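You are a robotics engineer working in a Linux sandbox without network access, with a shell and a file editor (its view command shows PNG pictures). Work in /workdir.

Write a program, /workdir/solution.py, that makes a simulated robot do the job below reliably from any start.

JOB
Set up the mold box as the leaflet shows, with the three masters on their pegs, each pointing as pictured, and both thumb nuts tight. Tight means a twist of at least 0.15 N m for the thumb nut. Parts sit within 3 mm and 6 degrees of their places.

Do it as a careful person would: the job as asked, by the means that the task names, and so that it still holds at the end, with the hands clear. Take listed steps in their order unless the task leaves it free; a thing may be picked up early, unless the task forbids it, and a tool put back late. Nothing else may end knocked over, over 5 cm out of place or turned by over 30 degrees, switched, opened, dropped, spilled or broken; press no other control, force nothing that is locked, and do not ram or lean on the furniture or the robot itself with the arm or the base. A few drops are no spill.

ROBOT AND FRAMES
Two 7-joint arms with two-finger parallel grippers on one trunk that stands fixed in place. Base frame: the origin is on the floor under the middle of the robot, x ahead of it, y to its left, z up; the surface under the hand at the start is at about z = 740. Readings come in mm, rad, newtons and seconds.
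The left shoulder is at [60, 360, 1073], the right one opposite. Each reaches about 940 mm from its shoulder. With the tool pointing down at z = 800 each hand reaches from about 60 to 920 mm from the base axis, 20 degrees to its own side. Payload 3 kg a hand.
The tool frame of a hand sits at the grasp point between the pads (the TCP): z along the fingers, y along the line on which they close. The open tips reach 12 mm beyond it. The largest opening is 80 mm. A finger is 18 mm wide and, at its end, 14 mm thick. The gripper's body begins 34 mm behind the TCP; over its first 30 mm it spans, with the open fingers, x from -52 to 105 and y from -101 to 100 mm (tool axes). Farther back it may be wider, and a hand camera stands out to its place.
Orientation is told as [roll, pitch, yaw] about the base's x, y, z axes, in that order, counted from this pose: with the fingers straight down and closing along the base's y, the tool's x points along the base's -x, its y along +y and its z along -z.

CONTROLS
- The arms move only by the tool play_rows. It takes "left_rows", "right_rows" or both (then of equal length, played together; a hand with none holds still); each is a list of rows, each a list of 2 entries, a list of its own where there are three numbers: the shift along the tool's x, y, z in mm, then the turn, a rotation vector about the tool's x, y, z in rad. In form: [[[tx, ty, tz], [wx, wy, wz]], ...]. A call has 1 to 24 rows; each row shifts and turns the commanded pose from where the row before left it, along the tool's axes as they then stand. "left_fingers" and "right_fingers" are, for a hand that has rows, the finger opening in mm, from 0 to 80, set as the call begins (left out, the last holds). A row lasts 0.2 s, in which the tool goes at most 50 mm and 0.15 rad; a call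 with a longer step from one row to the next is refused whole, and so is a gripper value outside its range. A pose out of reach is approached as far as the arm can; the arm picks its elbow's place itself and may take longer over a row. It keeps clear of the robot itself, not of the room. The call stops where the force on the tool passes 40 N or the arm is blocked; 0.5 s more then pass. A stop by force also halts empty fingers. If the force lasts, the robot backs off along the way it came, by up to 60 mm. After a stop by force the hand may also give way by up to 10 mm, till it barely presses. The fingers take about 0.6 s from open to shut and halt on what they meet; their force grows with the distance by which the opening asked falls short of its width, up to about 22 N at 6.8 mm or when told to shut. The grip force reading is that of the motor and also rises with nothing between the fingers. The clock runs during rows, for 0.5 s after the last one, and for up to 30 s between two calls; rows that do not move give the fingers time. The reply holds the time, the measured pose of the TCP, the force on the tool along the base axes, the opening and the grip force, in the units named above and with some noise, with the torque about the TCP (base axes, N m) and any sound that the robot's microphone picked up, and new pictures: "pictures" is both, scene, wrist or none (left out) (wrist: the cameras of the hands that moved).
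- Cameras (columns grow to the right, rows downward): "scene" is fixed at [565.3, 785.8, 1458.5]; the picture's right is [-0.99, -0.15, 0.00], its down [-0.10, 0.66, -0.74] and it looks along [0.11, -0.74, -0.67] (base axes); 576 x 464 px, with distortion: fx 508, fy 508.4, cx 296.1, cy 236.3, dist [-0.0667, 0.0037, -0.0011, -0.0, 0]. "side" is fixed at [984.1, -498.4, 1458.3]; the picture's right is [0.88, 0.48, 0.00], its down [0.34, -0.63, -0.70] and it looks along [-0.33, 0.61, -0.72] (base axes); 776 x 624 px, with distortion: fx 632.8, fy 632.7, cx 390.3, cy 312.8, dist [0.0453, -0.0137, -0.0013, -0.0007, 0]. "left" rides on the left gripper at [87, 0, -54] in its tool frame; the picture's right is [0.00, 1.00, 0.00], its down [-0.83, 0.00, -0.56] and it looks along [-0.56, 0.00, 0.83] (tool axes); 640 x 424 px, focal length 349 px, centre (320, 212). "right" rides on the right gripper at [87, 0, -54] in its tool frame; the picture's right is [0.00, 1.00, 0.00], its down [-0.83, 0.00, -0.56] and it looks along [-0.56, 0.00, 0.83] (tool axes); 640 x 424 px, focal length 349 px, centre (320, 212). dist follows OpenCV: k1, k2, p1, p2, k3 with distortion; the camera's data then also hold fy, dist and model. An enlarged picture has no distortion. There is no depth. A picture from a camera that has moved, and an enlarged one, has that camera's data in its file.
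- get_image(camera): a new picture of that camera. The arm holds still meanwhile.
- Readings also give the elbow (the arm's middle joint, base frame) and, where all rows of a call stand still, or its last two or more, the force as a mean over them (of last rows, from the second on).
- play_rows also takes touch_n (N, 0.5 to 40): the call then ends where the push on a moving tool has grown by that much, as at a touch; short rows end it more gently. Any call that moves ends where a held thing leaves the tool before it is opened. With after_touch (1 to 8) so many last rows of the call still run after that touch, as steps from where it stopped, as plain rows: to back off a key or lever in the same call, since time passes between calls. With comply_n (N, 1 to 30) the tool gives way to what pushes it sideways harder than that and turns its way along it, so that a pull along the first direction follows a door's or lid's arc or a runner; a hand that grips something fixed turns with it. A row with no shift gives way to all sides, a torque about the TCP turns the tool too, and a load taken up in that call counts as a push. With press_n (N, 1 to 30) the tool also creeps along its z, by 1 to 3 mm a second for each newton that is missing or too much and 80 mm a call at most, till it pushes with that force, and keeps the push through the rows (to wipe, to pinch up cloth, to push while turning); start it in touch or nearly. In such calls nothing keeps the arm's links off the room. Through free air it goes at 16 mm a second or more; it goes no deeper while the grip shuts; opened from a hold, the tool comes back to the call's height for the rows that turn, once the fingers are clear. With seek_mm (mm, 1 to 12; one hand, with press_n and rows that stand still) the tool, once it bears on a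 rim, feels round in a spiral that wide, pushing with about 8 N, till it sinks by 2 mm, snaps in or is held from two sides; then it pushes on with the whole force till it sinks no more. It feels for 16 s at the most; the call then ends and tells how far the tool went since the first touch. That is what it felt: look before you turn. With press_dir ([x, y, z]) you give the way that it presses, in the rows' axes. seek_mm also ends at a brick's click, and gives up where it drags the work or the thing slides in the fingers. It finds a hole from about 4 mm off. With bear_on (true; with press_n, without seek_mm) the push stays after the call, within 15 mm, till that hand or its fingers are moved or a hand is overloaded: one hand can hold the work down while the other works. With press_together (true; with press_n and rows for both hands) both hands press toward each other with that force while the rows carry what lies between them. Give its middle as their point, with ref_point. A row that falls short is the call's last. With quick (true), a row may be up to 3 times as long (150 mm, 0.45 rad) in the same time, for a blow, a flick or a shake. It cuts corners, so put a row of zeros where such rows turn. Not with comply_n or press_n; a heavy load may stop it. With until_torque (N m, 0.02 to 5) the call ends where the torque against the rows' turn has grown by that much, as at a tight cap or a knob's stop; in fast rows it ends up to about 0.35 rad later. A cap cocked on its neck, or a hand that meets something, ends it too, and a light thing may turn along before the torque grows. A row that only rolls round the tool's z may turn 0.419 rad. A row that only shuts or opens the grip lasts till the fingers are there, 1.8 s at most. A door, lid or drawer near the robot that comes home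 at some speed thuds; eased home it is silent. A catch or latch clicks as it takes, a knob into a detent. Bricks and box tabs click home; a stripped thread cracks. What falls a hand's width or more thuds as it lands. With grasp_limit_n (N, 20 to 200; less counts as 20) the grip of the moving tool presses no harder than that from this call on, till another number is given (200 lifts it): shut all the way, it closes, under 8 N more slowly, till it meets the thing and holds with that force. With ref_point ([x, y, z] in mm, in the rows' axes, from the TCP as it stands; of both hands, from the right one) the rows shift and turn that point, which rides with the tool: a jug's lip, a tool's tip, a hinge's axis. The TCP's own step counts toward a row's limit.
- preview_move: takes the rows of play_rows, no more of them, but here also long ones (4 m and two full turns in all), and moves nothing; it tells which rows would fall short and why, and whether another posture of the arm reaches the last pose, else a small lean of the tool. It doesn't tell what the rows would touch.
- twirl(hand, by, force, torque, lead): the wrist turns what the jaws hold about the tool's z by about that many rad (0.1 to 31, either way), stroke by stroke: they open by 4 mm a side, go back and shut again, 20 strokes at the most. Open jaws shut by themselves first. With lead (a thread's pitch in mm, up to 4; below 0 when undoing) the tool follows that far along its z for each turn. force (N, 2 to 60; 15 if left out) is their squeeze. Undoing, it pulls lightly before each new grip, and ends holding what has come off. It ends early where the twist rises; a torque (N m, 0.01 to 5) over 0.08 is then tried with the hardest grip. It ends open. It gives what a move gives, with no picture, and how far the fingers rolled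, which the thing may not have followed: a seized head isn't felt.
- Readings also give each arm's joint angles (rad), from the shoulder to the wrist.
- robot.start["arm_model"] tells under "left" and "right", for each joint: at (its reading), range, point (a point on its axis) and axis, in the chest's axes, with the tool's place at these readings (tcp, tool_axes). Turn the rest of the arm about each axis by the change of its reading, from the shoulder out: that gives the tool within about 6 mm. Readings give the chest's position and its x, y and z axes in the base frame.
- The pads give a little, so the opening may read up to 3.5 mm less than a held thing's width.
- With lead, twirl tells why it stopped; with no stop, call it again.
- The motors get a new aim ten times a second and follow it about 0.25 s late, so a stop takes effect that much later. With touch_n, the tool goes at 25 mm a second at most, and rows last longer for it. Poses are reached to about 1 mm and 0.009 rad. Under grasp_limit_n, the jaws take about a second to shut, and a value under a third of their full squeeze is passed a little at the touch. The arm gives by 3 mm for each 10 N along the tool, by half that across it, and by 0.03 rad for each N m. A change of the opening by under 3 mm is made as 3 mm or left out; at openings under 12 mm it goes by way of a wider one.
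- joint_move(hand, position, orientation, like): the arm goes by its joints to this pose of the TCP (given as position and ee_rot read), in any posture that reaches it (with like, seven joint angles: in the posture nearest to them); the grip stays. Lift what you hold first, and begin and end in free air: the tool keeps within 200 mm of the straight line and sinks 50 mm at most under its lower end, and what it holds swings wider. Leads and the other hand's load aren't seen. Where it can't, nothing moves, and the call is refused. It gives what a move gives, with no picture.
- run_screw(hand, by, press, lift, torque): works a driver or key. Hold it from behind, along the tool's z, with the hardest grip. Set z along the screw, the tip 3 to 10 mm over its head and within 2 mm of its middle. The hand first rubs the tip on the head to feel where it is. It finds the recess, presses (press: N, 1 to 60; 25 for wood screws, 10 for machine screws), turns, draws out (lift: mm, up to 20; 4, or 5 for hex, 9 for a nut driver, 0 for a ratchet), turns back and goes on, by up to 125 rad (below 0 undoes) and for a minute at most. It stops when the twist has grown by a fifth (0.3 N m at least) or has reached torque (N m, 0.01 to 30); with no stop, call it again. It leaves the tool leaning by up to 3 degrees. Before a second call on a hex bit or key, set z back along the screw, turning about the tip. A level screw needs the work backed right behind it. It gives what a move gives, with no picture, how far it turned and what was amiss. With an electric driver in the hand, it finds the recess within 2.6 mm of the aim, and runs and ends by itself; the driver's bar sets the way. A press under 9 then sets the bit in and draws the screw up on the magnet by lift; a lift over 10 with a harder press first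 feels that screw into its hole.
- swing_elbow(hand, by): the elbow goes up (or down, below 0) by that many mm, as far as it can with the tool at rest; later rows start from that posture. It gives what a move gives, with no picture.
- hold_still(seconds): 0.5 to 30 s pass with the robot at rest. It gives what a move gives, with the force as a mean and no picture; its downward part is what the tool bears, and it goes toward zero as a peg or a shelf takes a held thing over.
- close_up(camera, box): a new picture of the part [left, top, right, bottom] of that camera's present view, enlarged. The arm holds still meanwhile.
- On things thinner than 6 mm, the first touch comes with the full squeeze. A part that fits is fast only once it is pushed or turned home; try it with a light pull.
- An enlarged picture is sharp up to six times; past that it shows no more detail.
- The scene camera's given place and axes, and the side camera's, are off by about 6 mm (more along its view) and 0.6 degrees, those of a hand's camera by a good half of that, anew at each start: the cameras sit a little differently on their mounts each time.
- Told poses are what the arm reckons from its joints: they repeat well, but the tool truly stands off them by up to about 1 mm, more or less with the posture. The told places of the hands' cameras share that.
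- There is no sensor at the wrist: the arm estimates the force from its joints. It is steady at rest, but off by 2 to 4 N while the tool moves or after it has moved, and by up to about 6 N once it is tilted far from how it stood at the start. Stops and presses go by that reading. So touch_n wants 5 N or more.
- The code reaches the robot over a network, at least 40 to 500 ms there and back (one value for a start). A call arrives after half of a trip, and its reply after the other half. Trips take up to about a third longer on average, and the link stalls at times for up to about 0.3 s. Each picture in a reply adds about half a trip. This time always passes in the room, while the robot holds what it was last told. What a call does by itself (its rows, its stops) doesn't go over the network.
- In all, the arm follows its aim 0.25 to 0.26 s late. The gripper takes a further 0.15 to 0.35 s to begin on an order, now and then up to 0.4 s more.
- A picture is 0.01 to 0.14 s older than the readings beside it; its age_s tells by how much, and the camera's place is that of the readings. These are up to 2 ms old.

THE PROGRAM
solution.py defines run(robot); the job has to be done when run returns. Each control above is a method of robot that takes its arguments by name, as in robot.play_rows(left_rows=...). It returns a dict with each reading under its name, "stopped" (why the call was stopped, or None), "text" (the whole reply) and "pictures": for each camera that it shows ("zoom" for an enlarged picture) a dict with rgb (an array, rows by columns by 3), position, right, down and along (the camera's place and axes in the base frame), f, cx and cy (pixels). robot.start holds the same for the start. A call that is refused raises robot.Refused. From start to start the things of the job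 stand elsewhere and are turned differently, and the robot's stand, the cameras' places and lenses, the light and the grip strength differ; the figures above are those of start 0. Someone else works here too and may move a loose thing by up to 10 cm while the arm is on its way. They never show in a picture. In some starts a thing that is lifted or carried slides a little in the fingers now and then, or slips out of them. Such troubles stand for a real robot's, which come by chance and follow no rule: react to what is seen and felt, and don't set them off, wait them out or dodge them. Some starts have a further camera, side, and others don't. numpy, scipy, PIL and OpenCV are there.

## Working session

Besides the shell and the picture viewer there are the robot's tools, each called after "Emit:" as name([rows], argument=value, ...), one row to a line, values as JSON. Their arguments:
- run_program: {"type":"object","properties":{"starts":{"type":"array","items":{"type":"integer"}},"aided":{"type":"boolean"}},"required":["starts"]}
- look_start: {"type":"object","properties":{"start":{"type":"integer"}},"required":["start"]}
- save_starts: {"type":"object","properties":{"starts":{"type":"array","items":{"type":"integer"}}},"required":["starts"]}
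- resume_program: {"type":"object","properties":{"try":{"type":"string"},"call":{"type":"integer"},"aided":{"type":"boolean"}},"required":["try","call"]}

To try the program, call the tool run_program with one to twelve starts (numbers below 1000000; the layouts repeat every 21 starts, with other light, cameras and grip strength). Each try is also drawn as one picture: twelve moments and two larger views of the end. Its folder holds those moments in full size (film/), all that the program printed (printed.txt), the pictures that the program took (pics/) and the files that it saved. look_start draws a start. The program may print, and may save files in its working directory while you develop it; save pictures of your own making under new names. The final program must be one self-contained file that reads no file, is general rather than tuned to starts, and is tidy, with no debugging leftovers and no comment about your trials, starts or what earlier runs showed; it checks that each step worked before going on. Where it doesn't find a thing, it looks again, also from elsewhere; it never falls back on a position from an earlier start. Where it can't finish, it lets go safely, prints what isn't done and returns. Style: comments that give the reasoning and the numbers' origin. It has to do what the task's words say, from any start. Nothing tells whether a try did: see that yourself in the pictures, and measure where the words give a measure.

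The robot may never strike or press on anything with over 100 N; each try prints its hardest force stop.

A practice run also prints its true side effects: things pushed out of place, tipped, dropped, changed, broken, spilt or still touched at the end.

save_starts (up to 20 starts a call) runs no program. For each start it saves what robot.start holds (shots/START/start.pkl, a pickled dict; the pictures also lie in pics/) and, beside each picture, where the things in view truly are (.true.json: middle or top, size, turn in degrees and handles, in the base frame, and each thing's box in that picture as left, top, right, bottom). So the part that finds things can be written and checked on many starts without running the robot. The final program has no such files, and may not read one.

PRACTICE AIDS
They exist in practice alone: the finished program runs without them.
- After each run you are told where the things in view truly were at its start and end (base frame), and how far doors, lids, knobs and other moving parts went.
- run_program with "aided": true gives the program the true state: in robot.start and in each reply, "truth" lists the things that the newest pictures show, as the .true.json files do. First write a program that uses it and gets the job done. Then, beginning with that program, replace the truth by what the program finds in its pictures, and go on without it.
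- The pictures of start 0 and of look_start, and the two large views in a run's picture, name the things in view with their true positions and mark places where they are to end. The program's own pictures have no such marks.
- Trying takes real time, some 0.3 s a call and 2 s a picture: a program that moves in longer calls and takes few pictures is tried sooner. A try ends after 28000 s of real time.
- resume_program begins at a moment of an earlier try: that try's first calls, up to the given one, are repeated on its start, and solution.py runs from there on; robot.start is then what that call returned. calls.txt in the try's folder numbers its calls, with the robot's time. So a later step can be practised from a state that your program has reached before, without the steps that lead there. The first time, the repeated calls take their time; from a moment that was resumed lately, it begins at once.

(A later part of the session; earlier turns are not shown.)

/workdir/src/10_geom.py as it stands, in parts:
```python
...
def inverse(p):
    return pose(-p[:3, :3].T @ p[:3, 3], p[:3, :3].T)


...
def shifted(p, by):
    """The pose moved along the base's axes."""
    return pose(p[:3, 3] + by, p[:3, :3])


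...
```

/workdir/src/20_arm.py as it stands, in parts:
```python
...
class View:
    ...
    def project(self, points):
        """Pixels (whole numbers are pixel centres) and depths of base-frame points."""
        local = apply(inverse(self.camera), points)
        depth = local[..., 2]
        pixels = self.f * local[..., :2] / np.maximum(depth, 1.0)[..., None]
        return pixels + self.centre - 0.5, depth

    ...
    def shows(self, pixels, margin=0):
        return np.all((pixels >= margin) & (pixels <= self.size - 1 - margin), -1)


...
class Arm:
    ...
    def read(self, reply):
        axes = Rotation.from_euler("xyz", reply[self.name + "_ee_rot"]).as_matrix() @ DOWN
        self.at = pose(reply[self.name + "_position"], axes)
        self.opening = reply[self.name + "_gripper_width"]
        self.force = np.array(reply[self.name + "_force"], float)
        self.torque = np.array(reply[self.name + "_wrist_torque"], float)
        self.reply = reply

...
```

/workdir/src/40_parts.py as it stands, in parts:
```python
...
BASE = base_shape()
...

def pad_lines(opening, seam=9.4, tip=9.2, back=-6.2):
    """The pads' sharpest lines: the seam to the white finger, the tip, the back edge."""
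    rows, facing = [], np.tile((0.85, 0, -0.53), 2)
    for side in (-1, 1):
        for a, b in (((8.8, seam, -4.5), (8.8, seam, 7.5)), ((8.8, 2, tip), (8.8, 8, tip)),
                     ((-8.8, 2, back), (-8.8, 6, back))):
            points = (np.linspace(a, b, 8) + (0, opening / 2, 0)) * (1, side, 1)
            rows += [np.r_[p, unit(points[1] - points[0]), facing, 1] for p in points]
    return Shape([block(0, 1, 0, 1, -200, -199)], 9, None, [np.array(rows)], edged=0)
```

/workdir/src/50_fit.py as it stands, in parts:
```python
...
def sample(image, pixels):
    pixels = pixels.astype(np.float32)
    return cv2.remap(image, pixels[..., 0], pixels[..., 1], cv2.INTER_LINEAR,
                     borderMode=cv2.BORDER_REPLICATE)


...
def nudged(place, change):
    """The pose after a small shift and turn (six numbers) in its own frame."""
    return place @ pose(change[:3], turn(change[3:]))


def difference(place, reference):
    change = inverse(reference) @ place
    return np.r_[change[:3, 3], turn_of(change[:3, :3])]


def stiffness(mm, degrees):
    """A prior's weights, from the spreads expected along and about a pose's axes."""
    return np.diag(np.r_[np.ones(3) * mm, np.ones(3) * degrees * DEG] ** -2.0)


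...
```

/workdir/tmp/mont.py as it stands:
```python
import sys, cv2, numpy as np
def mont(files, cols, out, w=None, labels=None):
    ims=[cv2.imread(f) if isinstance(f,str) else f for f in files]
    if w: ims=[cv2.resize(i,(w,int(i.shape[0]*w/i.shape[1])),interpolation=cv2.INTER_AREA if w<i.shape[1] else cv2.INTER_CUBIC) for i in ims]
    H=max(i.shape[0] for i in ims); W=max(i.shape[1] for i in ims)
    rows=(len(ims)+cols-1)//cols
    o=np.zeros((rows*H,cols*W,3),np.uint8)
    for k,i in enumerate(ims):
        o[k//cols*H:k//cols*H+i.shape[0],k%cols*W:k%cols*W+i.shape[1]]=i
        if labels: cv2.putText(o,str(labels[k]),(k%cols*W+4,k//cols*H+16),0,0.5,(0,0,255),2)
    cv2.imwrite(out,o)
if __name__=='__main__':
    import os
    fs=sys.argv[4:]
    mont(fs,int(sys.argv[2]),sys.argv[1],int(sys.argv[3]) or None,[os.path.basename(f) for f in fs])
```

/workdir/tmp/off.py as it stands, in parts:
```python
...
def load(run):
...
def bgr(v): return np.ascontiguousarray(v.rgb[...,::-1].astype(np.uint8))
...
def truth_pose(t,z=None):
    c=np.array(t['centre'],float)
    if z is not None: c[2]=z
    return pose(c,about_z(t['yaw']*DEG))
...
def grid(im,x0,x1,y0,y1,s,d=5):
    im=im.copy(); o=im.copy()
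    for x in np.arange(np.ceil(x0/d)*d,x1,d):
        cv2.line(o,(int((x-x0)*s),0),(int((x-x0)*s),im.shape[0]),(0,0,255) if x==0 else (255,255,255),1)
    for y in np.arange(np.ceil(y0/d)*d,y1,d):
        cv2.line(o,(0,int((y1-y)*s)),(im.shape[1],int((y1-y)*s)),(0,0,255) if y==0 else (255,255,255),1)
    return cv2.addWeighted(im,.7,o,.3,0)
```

View /workdir/start0/pics/000_scene.png

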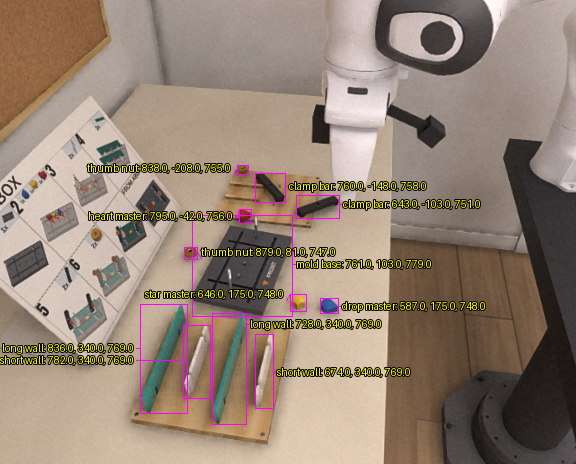

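```bash
cd /workdir; cat tmp/e2.py; cat tmp/g1.py; cat tmp/col.py
```

```text
def log(*a):
    with open('log.txt','a') as fh: print(*a,file=fh)
def run(robot):
    np.set_printoptions(precision=2,suppress=True,linewidth=200)
    T=robot.start['truth']
    L=Arm(robot,'left'); R=Arm(robot,'right')
    def shot(a,tag,**kw):
        rep=robot.get_image(camera=a.name); return keep(tag,View(rep['pictures'][a.name],a),all=rep['truth'],**kw)
    for a in (L,R): keep('start',View(robot.start['pictures'][a.name],a),all=T)
    def park(a): a.move(pose((380,400*a.side,1070),tool_axes(0)))
    for a,ys in ((L,(90,330)),(R,(-110,-330))):
        if a is L: park(R)
        for x,y,lean in ((520,ys[0],.15),(680,ys[0],0),(680,ys[1],0),(520,ys[1],.15)):
            a.move(pose((x,y,1080),tool_axes(0,lean))); v=shot(a,'survey')
            if a is L and x==680 and y==90: keep('leafz',a.close_up([40,140,340,339]))
        park(a)
    last=L
    def use(a):
        nonlocal last
        if a is not last: park(last)
        last=a
    loose=[t for t in T if 'wall' not in t['name'] and 'leaf' not in t['name'] and 'base' not in t['name']]
    loose.sort(key=lambda t:t['centre'][1])
    for t in loose:
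        c=np.array(t['centre']); a=L if c[1]>0 else R; use(a)
        b=math.atan2(*(c[:2]-a.shoulder[:2])[::-1])
        for off in (-40,40):
            for lean,d in ((0,210),(-.2,230),(-.3,280),(-.4,330)):
                P=looking(c,d,tool_axes(b+off*DEG,lean))
                if a.slack(P)[0]>10: break
            a.move(P); shot(a,'close',truth=t)
    log('views done',a.reply['clock'])
    def now(t,v):
        c=[u for u in v.all if u['name']==t['name']] if hasattr(v,'all') else []
    def tru(a,t,c):
        rep=robot.get_image(camera=a.name); cs=[u for u in rep['truth'] if u['name']==t['name']]
        u=min(cs,key=lambda u:np.linalg.norm(np.array(u['centre'])-c)) if cs else None
        keep('carry',View(rep['pictures'][a.name],a),all=rep['truth'],truth=u)
        return u
    walls=[t for t in T if 'wall' in t['name']][:2]
    for t in [t for t in loose if t['tilt']==0][::2]+walls:
        c=np.array(t['centre']); a=L if c[1]>0 else R
        n=t['name']; yaw=t['yaw']*DEG+(math.pi/2 if n in('star master','heart master') else 0)
        if 'nut' in n: yaw=0
        b=math.atan2(*(c[:2]-a.shoulder[:2])[::-1]); yaw=b+wrap(yaw-b,math.pi)
        top=t['foot_top_z'][1]
        G=pose((c[0],c[1],top+1.5),tool_axes(yaw))
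        if a.slack(G)[0]<10: continue
        use(a); a.move(raised(G,120),fingers=25 if 'wall' in n else 48)
        u=tru(a,t,c)
        if u is None or np.linalg.norm(np.array(u['centre'])-c)>3: log(n,'MOVED',t,u); continue
        s=a.move(G,step=20)
        if s: log(n,'stop going down',s); a.move(raised(G,120)); continue
        a.set_fingers(0); w=a.opening
        s=a.move(raised(G,100),step=25); u=tru(a,t,c+(0,0,100)); log(n,'w',w,a.opening,s,u and (np.array(u['centre'])-a.at[:3,3]+G[:3,3]-c,u['yaw']-t['yaw'],u['tilt']))
        if not s:
            s=a.move(shifted(G,(-100,0,100)),shifted(G,(0,0,100)),step=25) or a.move(raised(G,12),step=25)
            u=tru(a,t,c+(0,0,12)); log('    ',a.opening,s,u and (np.array(u['centre'])-a.at[:3,3]+G[:3,3]-c,u['yaw']-t['yaw'],u['tilt']))
        if s: log(a.reply['text'][:150]); continue
        s=a.move(G,step=2,touch_n=8); log('    down',s,a.at[:3,3]-G[:3,3],a.force)
        a.set_fingers(25 if 'wall' in n else 48); a.move(raised(G,120))
exec(open('/workdir/tmp/off.py').read())
from scipy.optimize import least_squares
def base_shape(th=14,gu=56,gv=36,w=3.0,lu=90.5,lv=55.5):
    inner=rectangle(-gu+w,gu-w,-gv+w,gv-w)
    q=[(lu,gv-w),(lu,gv+w),(gu+w,gv+w),(gu+w,lv),(gu-w,lv),(gu-w,gv+w)]
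    q=np.array([(gu+w,gv-w)]+q)
    out=np.r_[q,(q*(-1,1))[::-1],q*(-1,-1),(q*(1,-1))[::-1]]
    tri=[(-42,-49),(-36,-60.5),(-30,-49)]
    return Shape([Prism(rectangle(-102,102,-68,68),-th,0)],3,markings=[marking(inner,0,3),marking(out,0,3),marking(tri,0,1.5)])
if __name__=='__main__':
  for run in ('005_start19','005_start16'):
    V=load(run)
    B=[(V[i],V[i+1]) for i in range(len(V)) if V[i].tag=='base']
    for th in (12,13,14,15,16):
        sh=base_shape(th); F=[]
        for vs in B:
            f=fit(base_shape(th),truth_pose(vs[0].truth,754),vs,stiffness(10,.5),(12,6,3,1.5,1,0.7)); F.append(f)
        print(th,np.array([f.support for f in F]))
    sh=base_shape(14); F=[fit(sh,truth_pose(vs[0].truth,754),vs,stiffness(10,.5),(12,6,3,1.5,1,0.7)) for vs in B]
    def res(x):
        r=[]
        for vs,f in zip(B,F):
            seen=vs[0].camera@nudged(np.eye(4),x[:6])@inverse(vs[0].camera)@f.place
            d=difference(seen,nudged(truth_pose(vs[0].truth,754),x[6:])); r.append(d*[1,1,1,200,200,200])
        return np.concatenate(r)
    s=least_squares(res,np.zeros(12)); print(s.x[:3],np.degrees(s.x[3:6]),s.x[6:9],np.degrees(s.x[9:])); print(s.fun.reshape(-1,6))
    print('mount',(inverse(B[0][0].tool)@B[0][0].camera@nudged(np.eye(4),s.x[:6]))[:3,3],(inverse(B[0][0].tool)@B[0][0].camera)[:3,3])
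    pickle.dump(nudged(np.eye(4),s.x[:6]),open(f'/workdir/tmp/cal_{run}.pkl','wb'))
    # put every view in the base's frame and triangulate small features
    W=[]
    for vs,f in zip(B,F):
        for v in vs: v.camera=inverse(f.place)@v.camera; W.append(v)
    Z=W[1::2]
    for u in (-34,0,34):
        f=fit(Shape([Prism(rectangle(-2,2,-2,2),-.01,0)],.5),pose((u,0,7.5)),Z,stiffness(3,.01),(1.5,1,.5,.4)); print('peg',f.place[:3,3],f.support)
    for u in (-78,78):
        f=fit(Shape([Prism(arc(3),-20,-1.2)],1),pose((u,0,65)),W,stiffness(3,.01),(3,1.5,1,.5,.4)); print('stud',f.place[:3,3],f.support)
    acc=np.median([rectify(v,np.eye(4),-110,110,-75,75,10) for v in W[::2]],0).mean(2)
    def edges(p,x0,sg=1):
        g=np.abs(np.gradient(cv2.GaussianBlur(p[None].astype(np.float32),(0,0),1.5)[0])); return [round(float(sg*(x0+(i+.5)/10)),2) for i in range(1,len(g)-1) if g[i]>g[i-1] and g[i]>=g[i+1] and g[i]>0.7]
    print('u',edges(acc[450:650].mean(0),-110)); print('v',edges(acc[:,1150:1400].mean(1),-75,-1))
    print('u groove',edges(acc[375:405].mean(0),-110)); print('v groove',edges(acc[:,1645:1675].mean(1),-75,-1))
    cv2.imwrite(f'/workdir/tmp/rect_{run}.png',acc)
exec(open('/workdir/tmp/off.py').read())
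import json,collections
class Fake: pass
S=collections.defaultdict(list); tabs=[]
for s in range(40):
    r=Fake(); r.start=pickle.load(open(f'/workdir/shots/{s}/start.pkl','rb'))
    for h in ('left','right'):
        a=Arm(r,h); v=View(r.start['pictures'][h],a)
        T=json.load(open(f'/workdir/shots/{s}/pics/000_{h}.true.json'))['things']
        X,Y=np.meshgrid(np.arange(560,860,5.),np.arange(-500,600,5.)); px=v.project(np.stack([X,Y,0*X+740],-1).reshape(-1,3))[0]; px=px[v.shows(px)&(px[:,1]<300)]
        c=sample(v.rgb,px[None])[0]; m=np.median(c,0)
        tab=np.median(c[np.abs(np.log((c[:,0]+1)/(c[:,2]+1))-0.22)<0.2][c[np.abs(np.log((c[:,0]+1)/(c[:,2]+1))-0.22)<0.2].mean(1)>110],0); tabs.append(tab)
        for t in T:
            if t['tilt']>8 or t['name']=='leaflet': continue
            n=t['name']; P=truth_pose(t,t['foot_top_z'][1])
            loc={'mold base':[(u,w,-63) for u in (-17,17,-75,75) for w in (-18,18)],'thumb nut':at_height(arc(7.5,count=12),0),'clamp bar':[(u,0,0) for u in (-30,-20,20,30)],
                 'short wall':[(u,0,-8) for u in (-20,0,20)],'long wall':[(u,0,-8) for u in (-40,0,40)]}.get(n,at_height(arc(2,count=8),0))
            px=v.project(apply(P,loc))[0]
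            if not np.all(v.shows(px)&(px[:,1]<300)): continue
            S[n].append(np.median(sample(v.rgb,px[None])[0],0)/tab)
            if n=='long wall':
                px=v.project(apply(P,[(u,-14,-40) for u in (-50,0,50)]))[0]; S['wood'].append(np.median(sample(v.rgb,px[None])[0],0)/tab)
            if n=='mold base':
                px=v.project(apply(P,[(-36,-53,-63)]))[0]; S['tri'].append(sample(v.rgb,px[None])[0,0]/tab)
tabs=np.array(tabs); pc=lambda a: np.percentile(a,[0,5,50,95,100]).round(2)
print('table G',pc(tabs[:,1]),'R/G',pc(tabs[:,0]/tabs[:,1]),'B/G',pc(tabs[:,2]/tabs[:,1]))
for n,c in S.items():
    c=np.array(c); hsv=cv2.cvtColor(c[None].astype(np.float32),cv2.COLOR_RGB2HSV)[0]
    print(f'{n:13s}',len(c),'H',pc((hsv[:,0]+60)%360-60).round(0),'S',pc(hsv[:,1]),'V',pc(hsv[:,2]))
```

```bash
cd /workdir; python3 -c "
import json
d=json.load(open('shots/0/pics/000_scene.true.json'))
print(d.keys())
for t in d['things']: print(t)
for k in d:
    if k!='things': print(k,d[k])
"; python3 - <<'E'
import json,numpy as np
for s in range(21):
    T={}
    for c in ('scene','left','right','side'):
        try: d=json.load(open(f'/workdir/shots/{s}/pics/000_{c}.true.json'))
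        except: continue
        for t in d['things']: T[(t['name'],tuple(np.round(t['centre'],0)))]=t
    b=[t for t in T.values() if t['name']=='mold base'][0]
    print(s,'base',np.round(b['centre'][:2]),round(b['yaw']),'|',' '.join(f"{t['name'].split()[0][:2]}{t['centre'][0]:.0f},{t['centre'][1]:.0f}"+(f"/{t['tilt']:.0f}" if t['tilt'] else '') for t in sorted(T.values(),key=lambda t:t['name']) if t['name'] not in('mold base','leaflet','short wall','long wall')))
E
```

```text
dict_keys(['time_s', 'things'])
{'name': 'mold base', 'centre': [761.0, 103.0, 779.0], 'size': [204.0, 136.0, 79.0], 'yaw': -96.0, 'tilt': 0, 'foot_top_z': [740.0, 819.0], 'box': [192, 215, 292, 316]}
{'name': 'heart master', 'centre': [795.0, -42.0, 756.0], 'size': [28.0, 25.0, 16.0], 'yaw': -73.0, 'tilt': 0, 'foot_top_z': [748.0, 764.0], 'box': [239, 209, 251, 223]}
{'name': 'star master', 'centre': [646.0, 175.0, 748.0], 'size': [28.0, 27.0, 16.0], 'yaw': 4.0, 'tilt': 0, 'foot_top_z': [740.0, 756.0], 'box': [290, 294, 306, 311]}
{'name': 'drop master', 'centre': [587.0, 175.0, 748.0], 'size': [23.0, 32.0, 16.0], 'yaw': 78.0, 'tilt': 0, 'foot_top_z': [740.0, 756.0], 'box': [320, 298, 338, 313]}
{'name': 'short wall', 'centre': [674.0, 340.0, 769.0], 'size': [110.0, 5.0, 48.0], 'yaw': -90.0, 'tilt': 0, 'foot_top_z': [745.0, 793.0], 'box': [255, 334, 273, 408]}
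{'name': 'long wall', 'centre': [728.0, 340.0, 769.0], 'size': [180.0, 5.0, 48.0], 'yaw': -90.0, 'tilt': 0, 'foot_top_z': [745.0, 793.0], 'box': [212, 313, 246, 424]}
{'name': 'clamp bar', 'centre': [760.0, -148.0, 758.0], 'size': [104.0, 20.0, 14.0], 'yaw': -51.0, 'tilt': 18, 'foot_top_z': [748.0, 767.0], 'box': [255, 173, 285, 202]}
{'name': 'short wall', 'centre': [782.0, 340.0, 769.0], 'size': [110.0, 5.0, 48.0], 'yaw': -90.0, 'tilt': 0, 'foot_top_z': [745.0, 793.0], 'box': [183, 325, 210, 398]}
{'name': 'long wall', 'centre': [836.0, 340.0, 769.0], 'size': [180.0, 5.0, 48.0], 'yaw': -90.0, 'tilt': 0, 'foot_top_z': [745.0, 793.0], 'box': [140, 304, 187, 413]}
{'name': 'clamp bar', 'centre': [643.0, -103.0, 751.0], 'size': [104.0, 20.0, 14.0], 'yaw': -137.0, 'tilt': 5, 'foot_top_z': [740.0, 763.0], 'box': [296, 195, 339, 218]}
{'name': 'thumb nut', 'centre': [838.0, -208.0, 755.0], 'size': [25.0, 25.0, 14.0], 'yaw': -38.0, 'tilt': 0, 'foot_top_z': [748.0, 762.0], 'box': [237, 165, 248, 174]}
{'name': 'thumb nut', 'centre': [879.0, 81.0, 747.0], 'size': [25.0, 25.0, 14.0], 'yaw': 65.0, 'tilt': 0, 'foot_top_z': [740.0, 754.0], 'box': [184, 247, 197, 259]}
time_s 0.0
0 base [761. 103.] -96 | cl760,-148/18 cl643,-103/5 dr587,175 he795,-42 st646,175 th838,-208 th879,81
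1 base [608. 104.] 142 | cl752,-164/5 cl603,-238/18 dr771,-261 he480,-87 st812,20 th660,-127 th606,-74
2 base [742. 201.] 104 | cl714,-144 cl900,195 dr590,94 he889,-55 st563,251 th528,-14 th724,-28
3 base [643.  49.] 6 | cl664,-147/16 cl815,-274/17 dr700,-83/24 he546,-238 st640,-300 th509,-177 th856,-218
4 base [772. 129.] -5 | cl736,-141 cl596,-173 dr747,-274 he723,-62 st771,18 th577,19 th646,-24
5 base [831. 151.] -76 | cl802,-206/5 cl722,-228 dr863,-156 he652,131 st588,140 th685,206 th620,-52
6 base [638. 187.] 173 | cl774,-35/4 cl546,26 dr627,-246 he823,-184 st814,172 th673,-89 th591,-154/12
7 base [752. 104.] 83 | cl593,-222 cl688,-274 dr640,-132/31 he715,-44 st527,47 th636,-4 th697,-137
8 base [633. 127.] -38 | cl564,-199 cl670,-175/5 dr474,54 he884,-133 st626,-82 th680,-86 th833,51
9 base [735. 210.] 101 | cl730,-181 cl870,-111/5 dr561,126 he799,52 st565,208 th716,17 th743,-138
10 base [562.  49.] -63 | cl570,-230 cl751,-127/7 dr717,-251 he836,-1 st726,-317 th686,-188 th801,98
11 base [601. 190.] 60 | cl831,187 cl753,-146/5 dr544,-8 he851,-146 st730,-38 th812,89 th644,-52
12 base [741. 210.] -85 | cl547,-131 cl531,27 dr582,170 he776,-130/28 st555,107 th812,64/51 th870,-106
13 base [785.  21.] 173 | cl586,-104 cl892,-240 dr692,-136 he623,-259 st567,-208 th715,-202 th600,112
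14 base [529. 310.] -91 | cl749,64 cl579,68 dr714,-215 he578,-74/90 st664,197 th826,-160 th544,-60
15 base [700.  63.] -84 | cl553,35 cl780,-142/4 dr492,-146 he695,-94 st848,-310 th848,16 th711,-204
16 base [590. 180.] -13 | cl563,-4 cl677,-143/5 dr818,0/30 he767,57 st871,-51 th705,-24 th766,108
17 base [747.  86.] 167 | cl796,-56/4 cl691,-150/3 dr552,-226 he524,-3 st627,-202 th695,-273 th635,-122
18 base [738.  11.] 116 | cl528,-243 cl530,-61 dr744,-316 he714,-190 st501,-164 th620,-406 th855,-266
19 base [618. 199.] -171 | cl701,-161/5 cl793,201 dr526,7 he525,-102 st532,314 th772,110 th719,34
20 base [692. 104.] -107 | cl593,-194/5 cl685,-110/3 dr840,27 he484,-88 st833,149 th754,-124 th509,137
```

```bash
cd /workdir; cat > tmp/t1.py <<'E'
exec(open('/workdir/tmp/off.py').read())
V=load('006_start7')
S=[v for v in V if v.tag=='survey']
mont([bgr(v) for v in S],4,'tmp/m1.png',w=480)
E
python3 tmp/t1.py
```

```text
(no output)
```

View /workdir/tmp/m1.png

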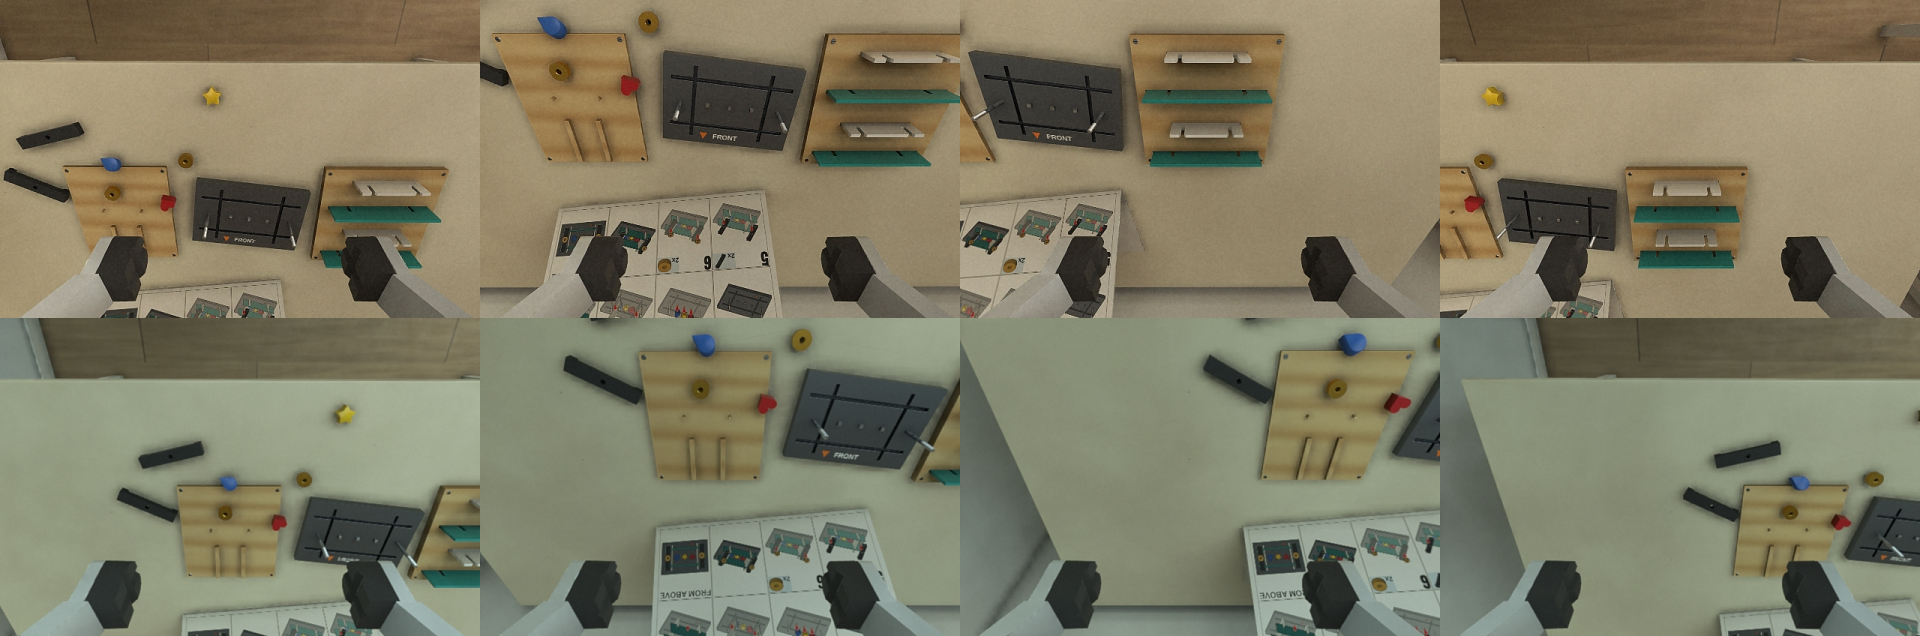

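```bash
cd /workdir; sed -i 's/def pad_lines(opening, seam=9.4, tip=9.2, back=-6.2)/def pad_lines(opening, seam=9.42, tip=9.25, back=-5.8)/' src/40_parts.py; cat > tmp/t1.py <<'E'
exec(open('/workdir/tmp/off.py').read())
from scipy.optimize import least_squares
import os
def calib(run):
    V=load(run); T=V[0].all
    allT=[t for v in V for t in (v.all or []) if t['name']=='mold base']
    P0=truth_pose(allT[0],756); out={}
    for h in ('left','right'):
        W=[v for v in V if v.hand==h and v.tag in('survey','close')]
        v0=[v for v in V if v.hand==h][0]
        f=fit(pad_lines(80),v0.tool,[type('X',(View,),{})] and [v0.__class__.__new__(View)] and [v0],stiffness(4,.01),(6,3,1.5,.8,.5)) if False else None
        F=[(v,fit(BASE,P0,[v],stiffness(10,1),(12,6,3,1.5,1))) for v in W]
        out[h]=[(v,f) for v,f in F if f.support>.8 and f.count>250]
    def res(x):
        r=[]
        B=nudged(P0,np.r_[x[12:14],0,0,0,x[14]])
        for k,h in enumerate(('left','right')):
            c=x[6*k:6*k+6]; r.append(c/[4,4,4,.006,.006,.006])
            for v,f in out[h]:
                seen=v.camera@nudged(np.eye(4),c)@inverse(v.camera)@f.place
                cov=np.linalg.inv(f.weights+1e-6*np.eye(6))+np.diag([.3,.3,.3,.002,.002,.002])**2
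                r.append(np.linalg.cholesky(np.linalg.inv(cov)).T@difference(B,seen))
        return np.concatenate(r)
    s=least_squares(res,np.zeros(15),loss='soft_l1',x_scale=[1,1,1,.005,.005,.005]*2+[1,1,.005])
    print(run,[len(o) for o in out.values()],np.sqrt(np.mean(s.fun**2)).round(2),s.x[:3],np.degrees(s.x[3:6]),s.x[6:9],np.degrees(s.x[9:12]),s.x[12:14])
    pickle.dump({'left':nudged(np.eye(4),s.x[:6]),'right':nudged(np.eye(4),s.x[6:12]),'base':nudged(P0,np.r_[s.x[12:14],0,0,0,s.x[14]])},open(f'/workdir/tmp/cal_{run}.pkl','wb'))
for s in (0,1,2,3,5,7,10,12,13,14,16,18): calib(f'006_start{s}')
E
time python3 tmp/t1.py
cat >> tmp/off.py <<'E'
def load6(s):
    run=f'006_start{s}'; V=load(run); C=pickle.load(open(f'/workdir/tmp/cal_{run}.pkl','rb'))
    for v in V: v.camera=v.camera@C[v.hand]
    return V,C['base']
RUNS=(0,1,2,3,5,7,10,12,13,14,16,18)
E
```

```text
Traceback (most recent call last):
  File "/workdir/tmp/t1.py", line 27, in <module>
    for s in (0,1,2,3,5,7,10,12,13,14,16,18): calib(f'006_start{s}')
                                              ~~~~~^^^^^^^^^^^^^^^^^
  File "/workdir/tmp/t1.py", line 6, in calib
    allT=[t for v in V for t in (v.all or []) if t['name']=='mold base']
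                                 ^^^^^
AttributeError: 'View' object has no attribute 'all'

real	0m0.964s
user	0m0.905s
sys	0m0.166s
```

```bash
cd /workdir; sed -i "s/(v.all or \[\])/(getattr(v,'all',None) or [])/" tmp/t1.py; time python3 tmp/t1.py
```

```text
006_start0 [10, 8] 1.61 [-0.181  0.449 -2.086] [-0.131 -0.245  0.028] [-1.696 -4.231 -4.809] [ 0.278  0.266 -0.106] [0.202 0.886]
006_start1 [4, 8] 1.31 [ 2.748  2.126 -4.533] [-0.151 -0.086 -0.39 ] [-0.531  2.673 -6.955] [ 0.175 -0.032 -0.139] [-0.019  0.3  ]
006_start2 [10, 5] 1.42 [ 2.938  1.614 -2.801] [-0.108 -0.104 -0.048] [-1.049 -1.527  1.73 ] [ 0.541 -0.027  0.044] [-0.935  0.321]
006_start3 [4, 7] 1.45 [ 1.999 -2.516  2.668] [-0.116  0.165  0.268] [-0.199  0.204  0.331] [-0.313  0.037 -0.088] [-0.381  2.01 ]
006_start5 [10, 4] 1.26 [ 0.051 -1.103 -0.301] [-0.103 -0.084  0.057] [-2.644  2.499 -2.735] [-0.212 -0.19  -0.136] [0.516 0.589]
006_start7 [5, 9] 1.19 [-1.682 -0.545 -3.239] [-0.045  0.169 -0.069] [-0.725 -0.027 -0.975] [ 0.332 -0.058 -0.068] [ 0.365 -0.788]
006_start10 [2, 3] 0.9 [-1.563  1.563 -2.583] [-0.073 -0.076  0.077] [-1.139  4.374 -3.561] [ 0.087  0.006 -0.098] [ 0.117 -0.166]
006_start12 [10, 3] 1.18 [ 3.731  0.372 -2.54 ] [-0.157  0.633  0.297] [-5.329  0.322 -5.726] [-0.293 -0.141 -0.023] [0.895 0.346]
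006_start13 [6, 10] 1.48 [-3.89  -0.895 -9.096] [ 0.109  0.003 -0.253] [ 0.168  2.764 -0.246] [-0.208 -0.261 -0.082] [-1.766  1.446]
006_start14 [2, 0] 0.66 [ 0.035 -0.625  2.058] [0.162 0.148 0.443] [ 0. -0. -0.] [-0.  0.  0.] [ 0.888 -2.812]
006_start16 [4, 5] 0.84 [-0.633  0.037  0.196] [0.056 0.002 0.119] [-1.19   2.178 -8.338] [ 0.043 -0.319 -0.115] [ 2.592 -0.348]
006_start18 [4, 8] 1.18 [ 0.93   0.114 -4.804] [-0.188  0.092  0.263] [-0.699  1.775  0.176] [ 0.194 -0.451  0.376] [-0.636 -1.833]
real	0m13.834s
user	0m13.600s
sys	0m0.392s
```

```bash
cd /workdir; cat > tmp/t2.py <<'E'
exec(open('/workdir/tmp/off.py').read())
def ortho(W,x0,x1,y0,y1,s,z):
    X,Y=np.meshgrid(x0+(np.arange(int((x1-x0)*s))+.5)/s,y1-(np.arange(int((y1-y0)*s))+.5)/s)
    acc=[]
    for v in W:
        px=v.project(np.stack([X,Y,0*X+z],-1))[0]; im=sample(v.rgb,px)[...,::-1].copy()
        im[~(v.shows(px)&(px[...,1]<310))]=np.nan; acc.append(im)
    return np.nan_to_num(np.nanmedian(acc,0)).astype(np.uint8)
import warnings; warnings.simplefilter('ignore')
if __name__=='__main__':
  ims=[]
  for s in RUNS:
    V,B=load6(s); W=[v for v in V if v.tag=='survey']
    ims.append(np.rot90(ortho(W,400,1000,-500,620,.56,748)))
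  mont([np.ascontiguousarray(i) for i in ims],3,'tmp/m1.png',labels=RUNS)
E
python3 tmp/t2.py
```

```text
(no output)
```

View /workdir/tmp/m1.png

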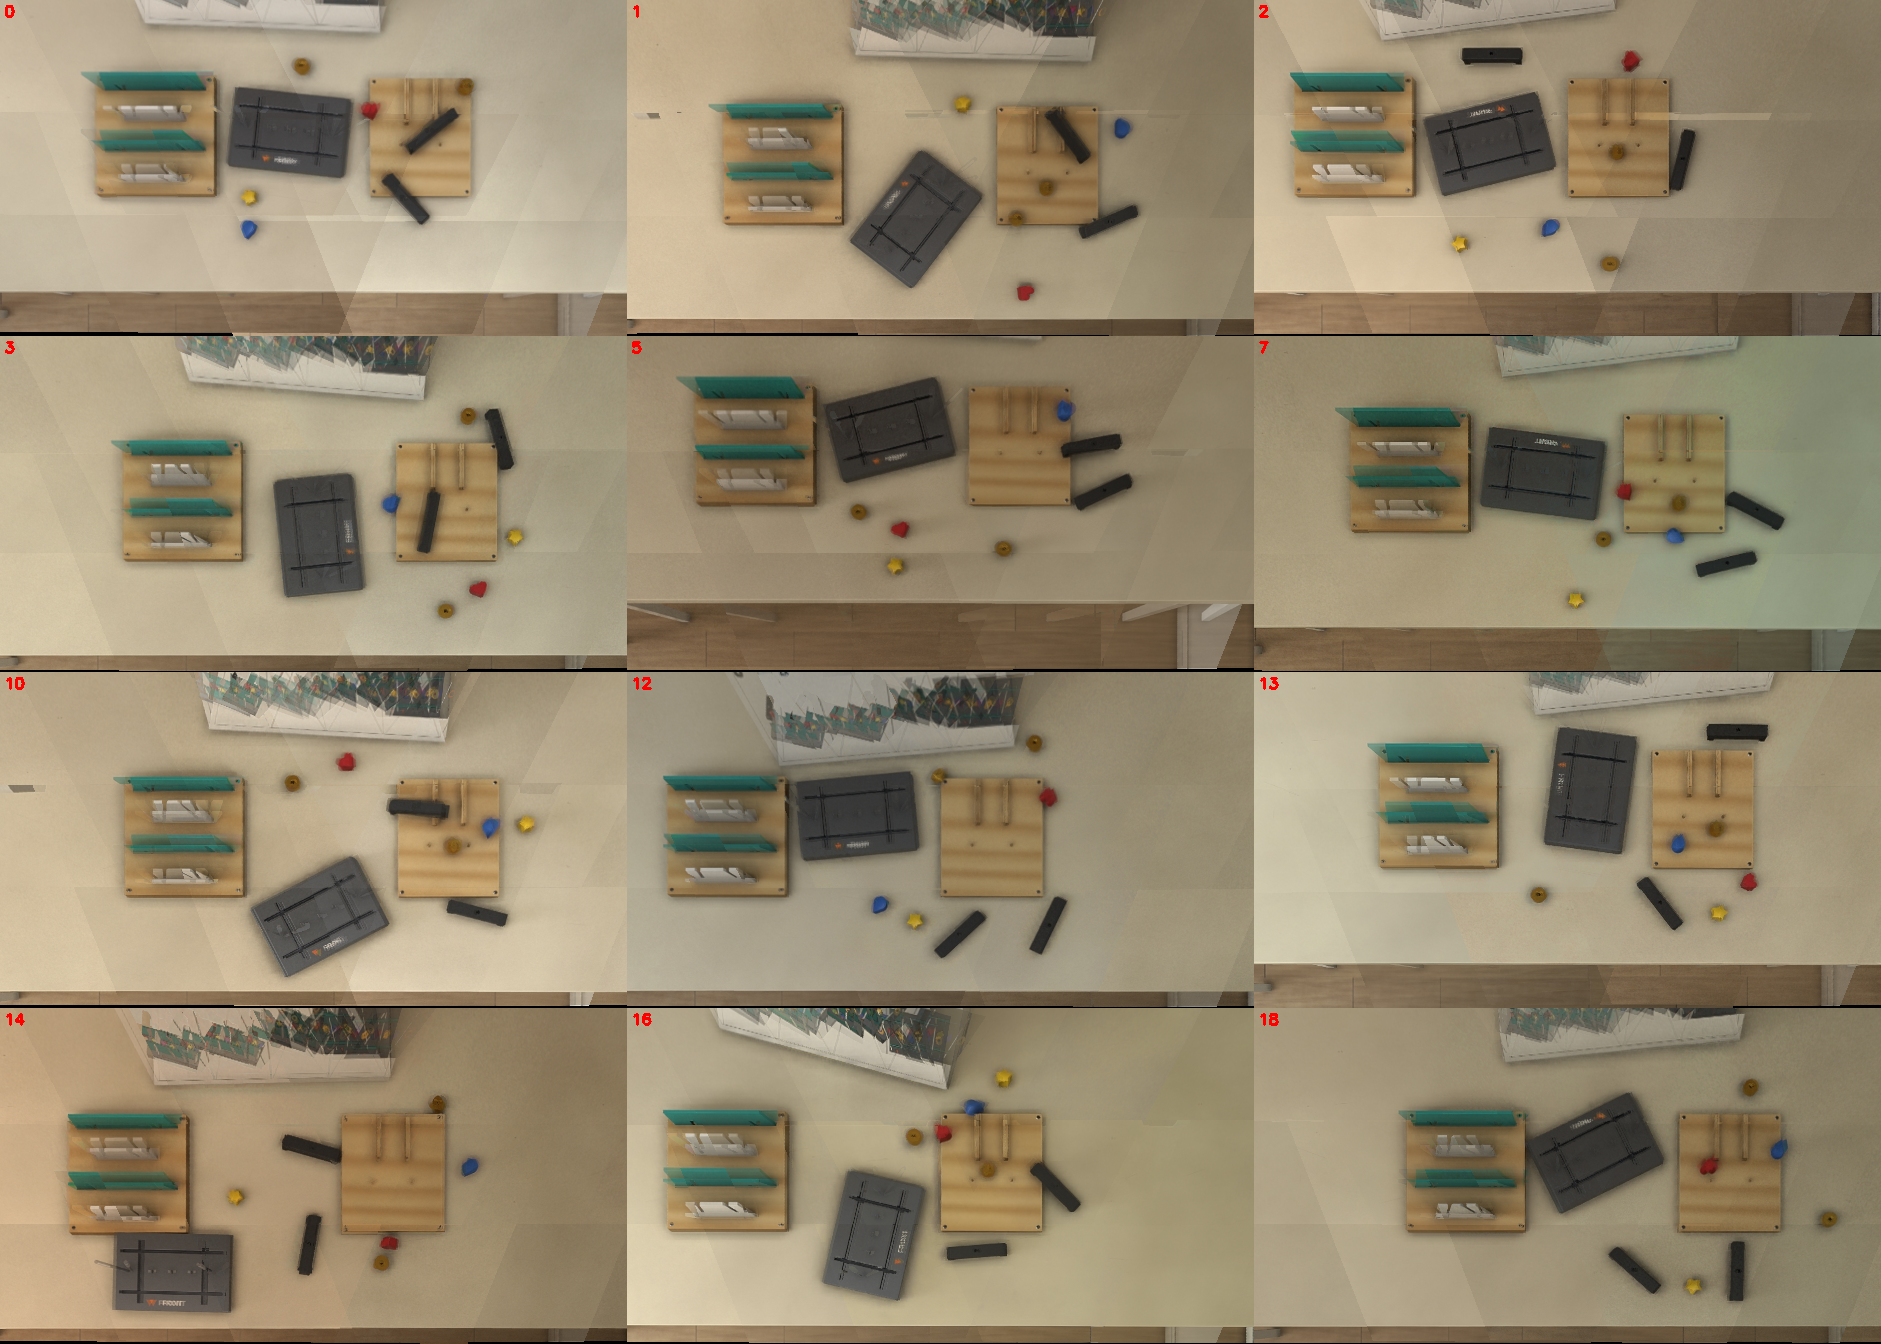

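```bash
cd /workdir; cat > tmp/t3.py <<'E'
exec(open('/workdir/tmp/t2.py').read().replace("__name__=='__main__'","0"))
V,B=load6(7); w=[t for t in V[0].all+V[2].all+V[3].all if 'wall' in t['name']]; x0=min(t['centre'][0] for t in w); y0=w[0]['centre'][1]; print(x0,y0)
W=[v for v in V if v.tag in('survey','close')]
for v in W: v.camera=shifted(v.camera,(-x0,-y0,0))
a=grid(ortho(W,-50,200,-600,-380,3.5,748),-50,200,-600,-380,3.5,10)
b=grid(ortho([v for v in W if v.tag=='survey' and v.hand=='left'],-50,200,-110,110,3.5,753),-50,200,-110,110,3.5,10)
mont([a,b],2,'tmp/m1.png')
V,B=load6(2)
mont([bgr(v) for v in V if v.tag=='close' and v.truth['centre'][0] in (714,724,889)],3,'tmp/m2.png')
E
python3 tmp/t3.py
```

```text
674.0 340.0
```

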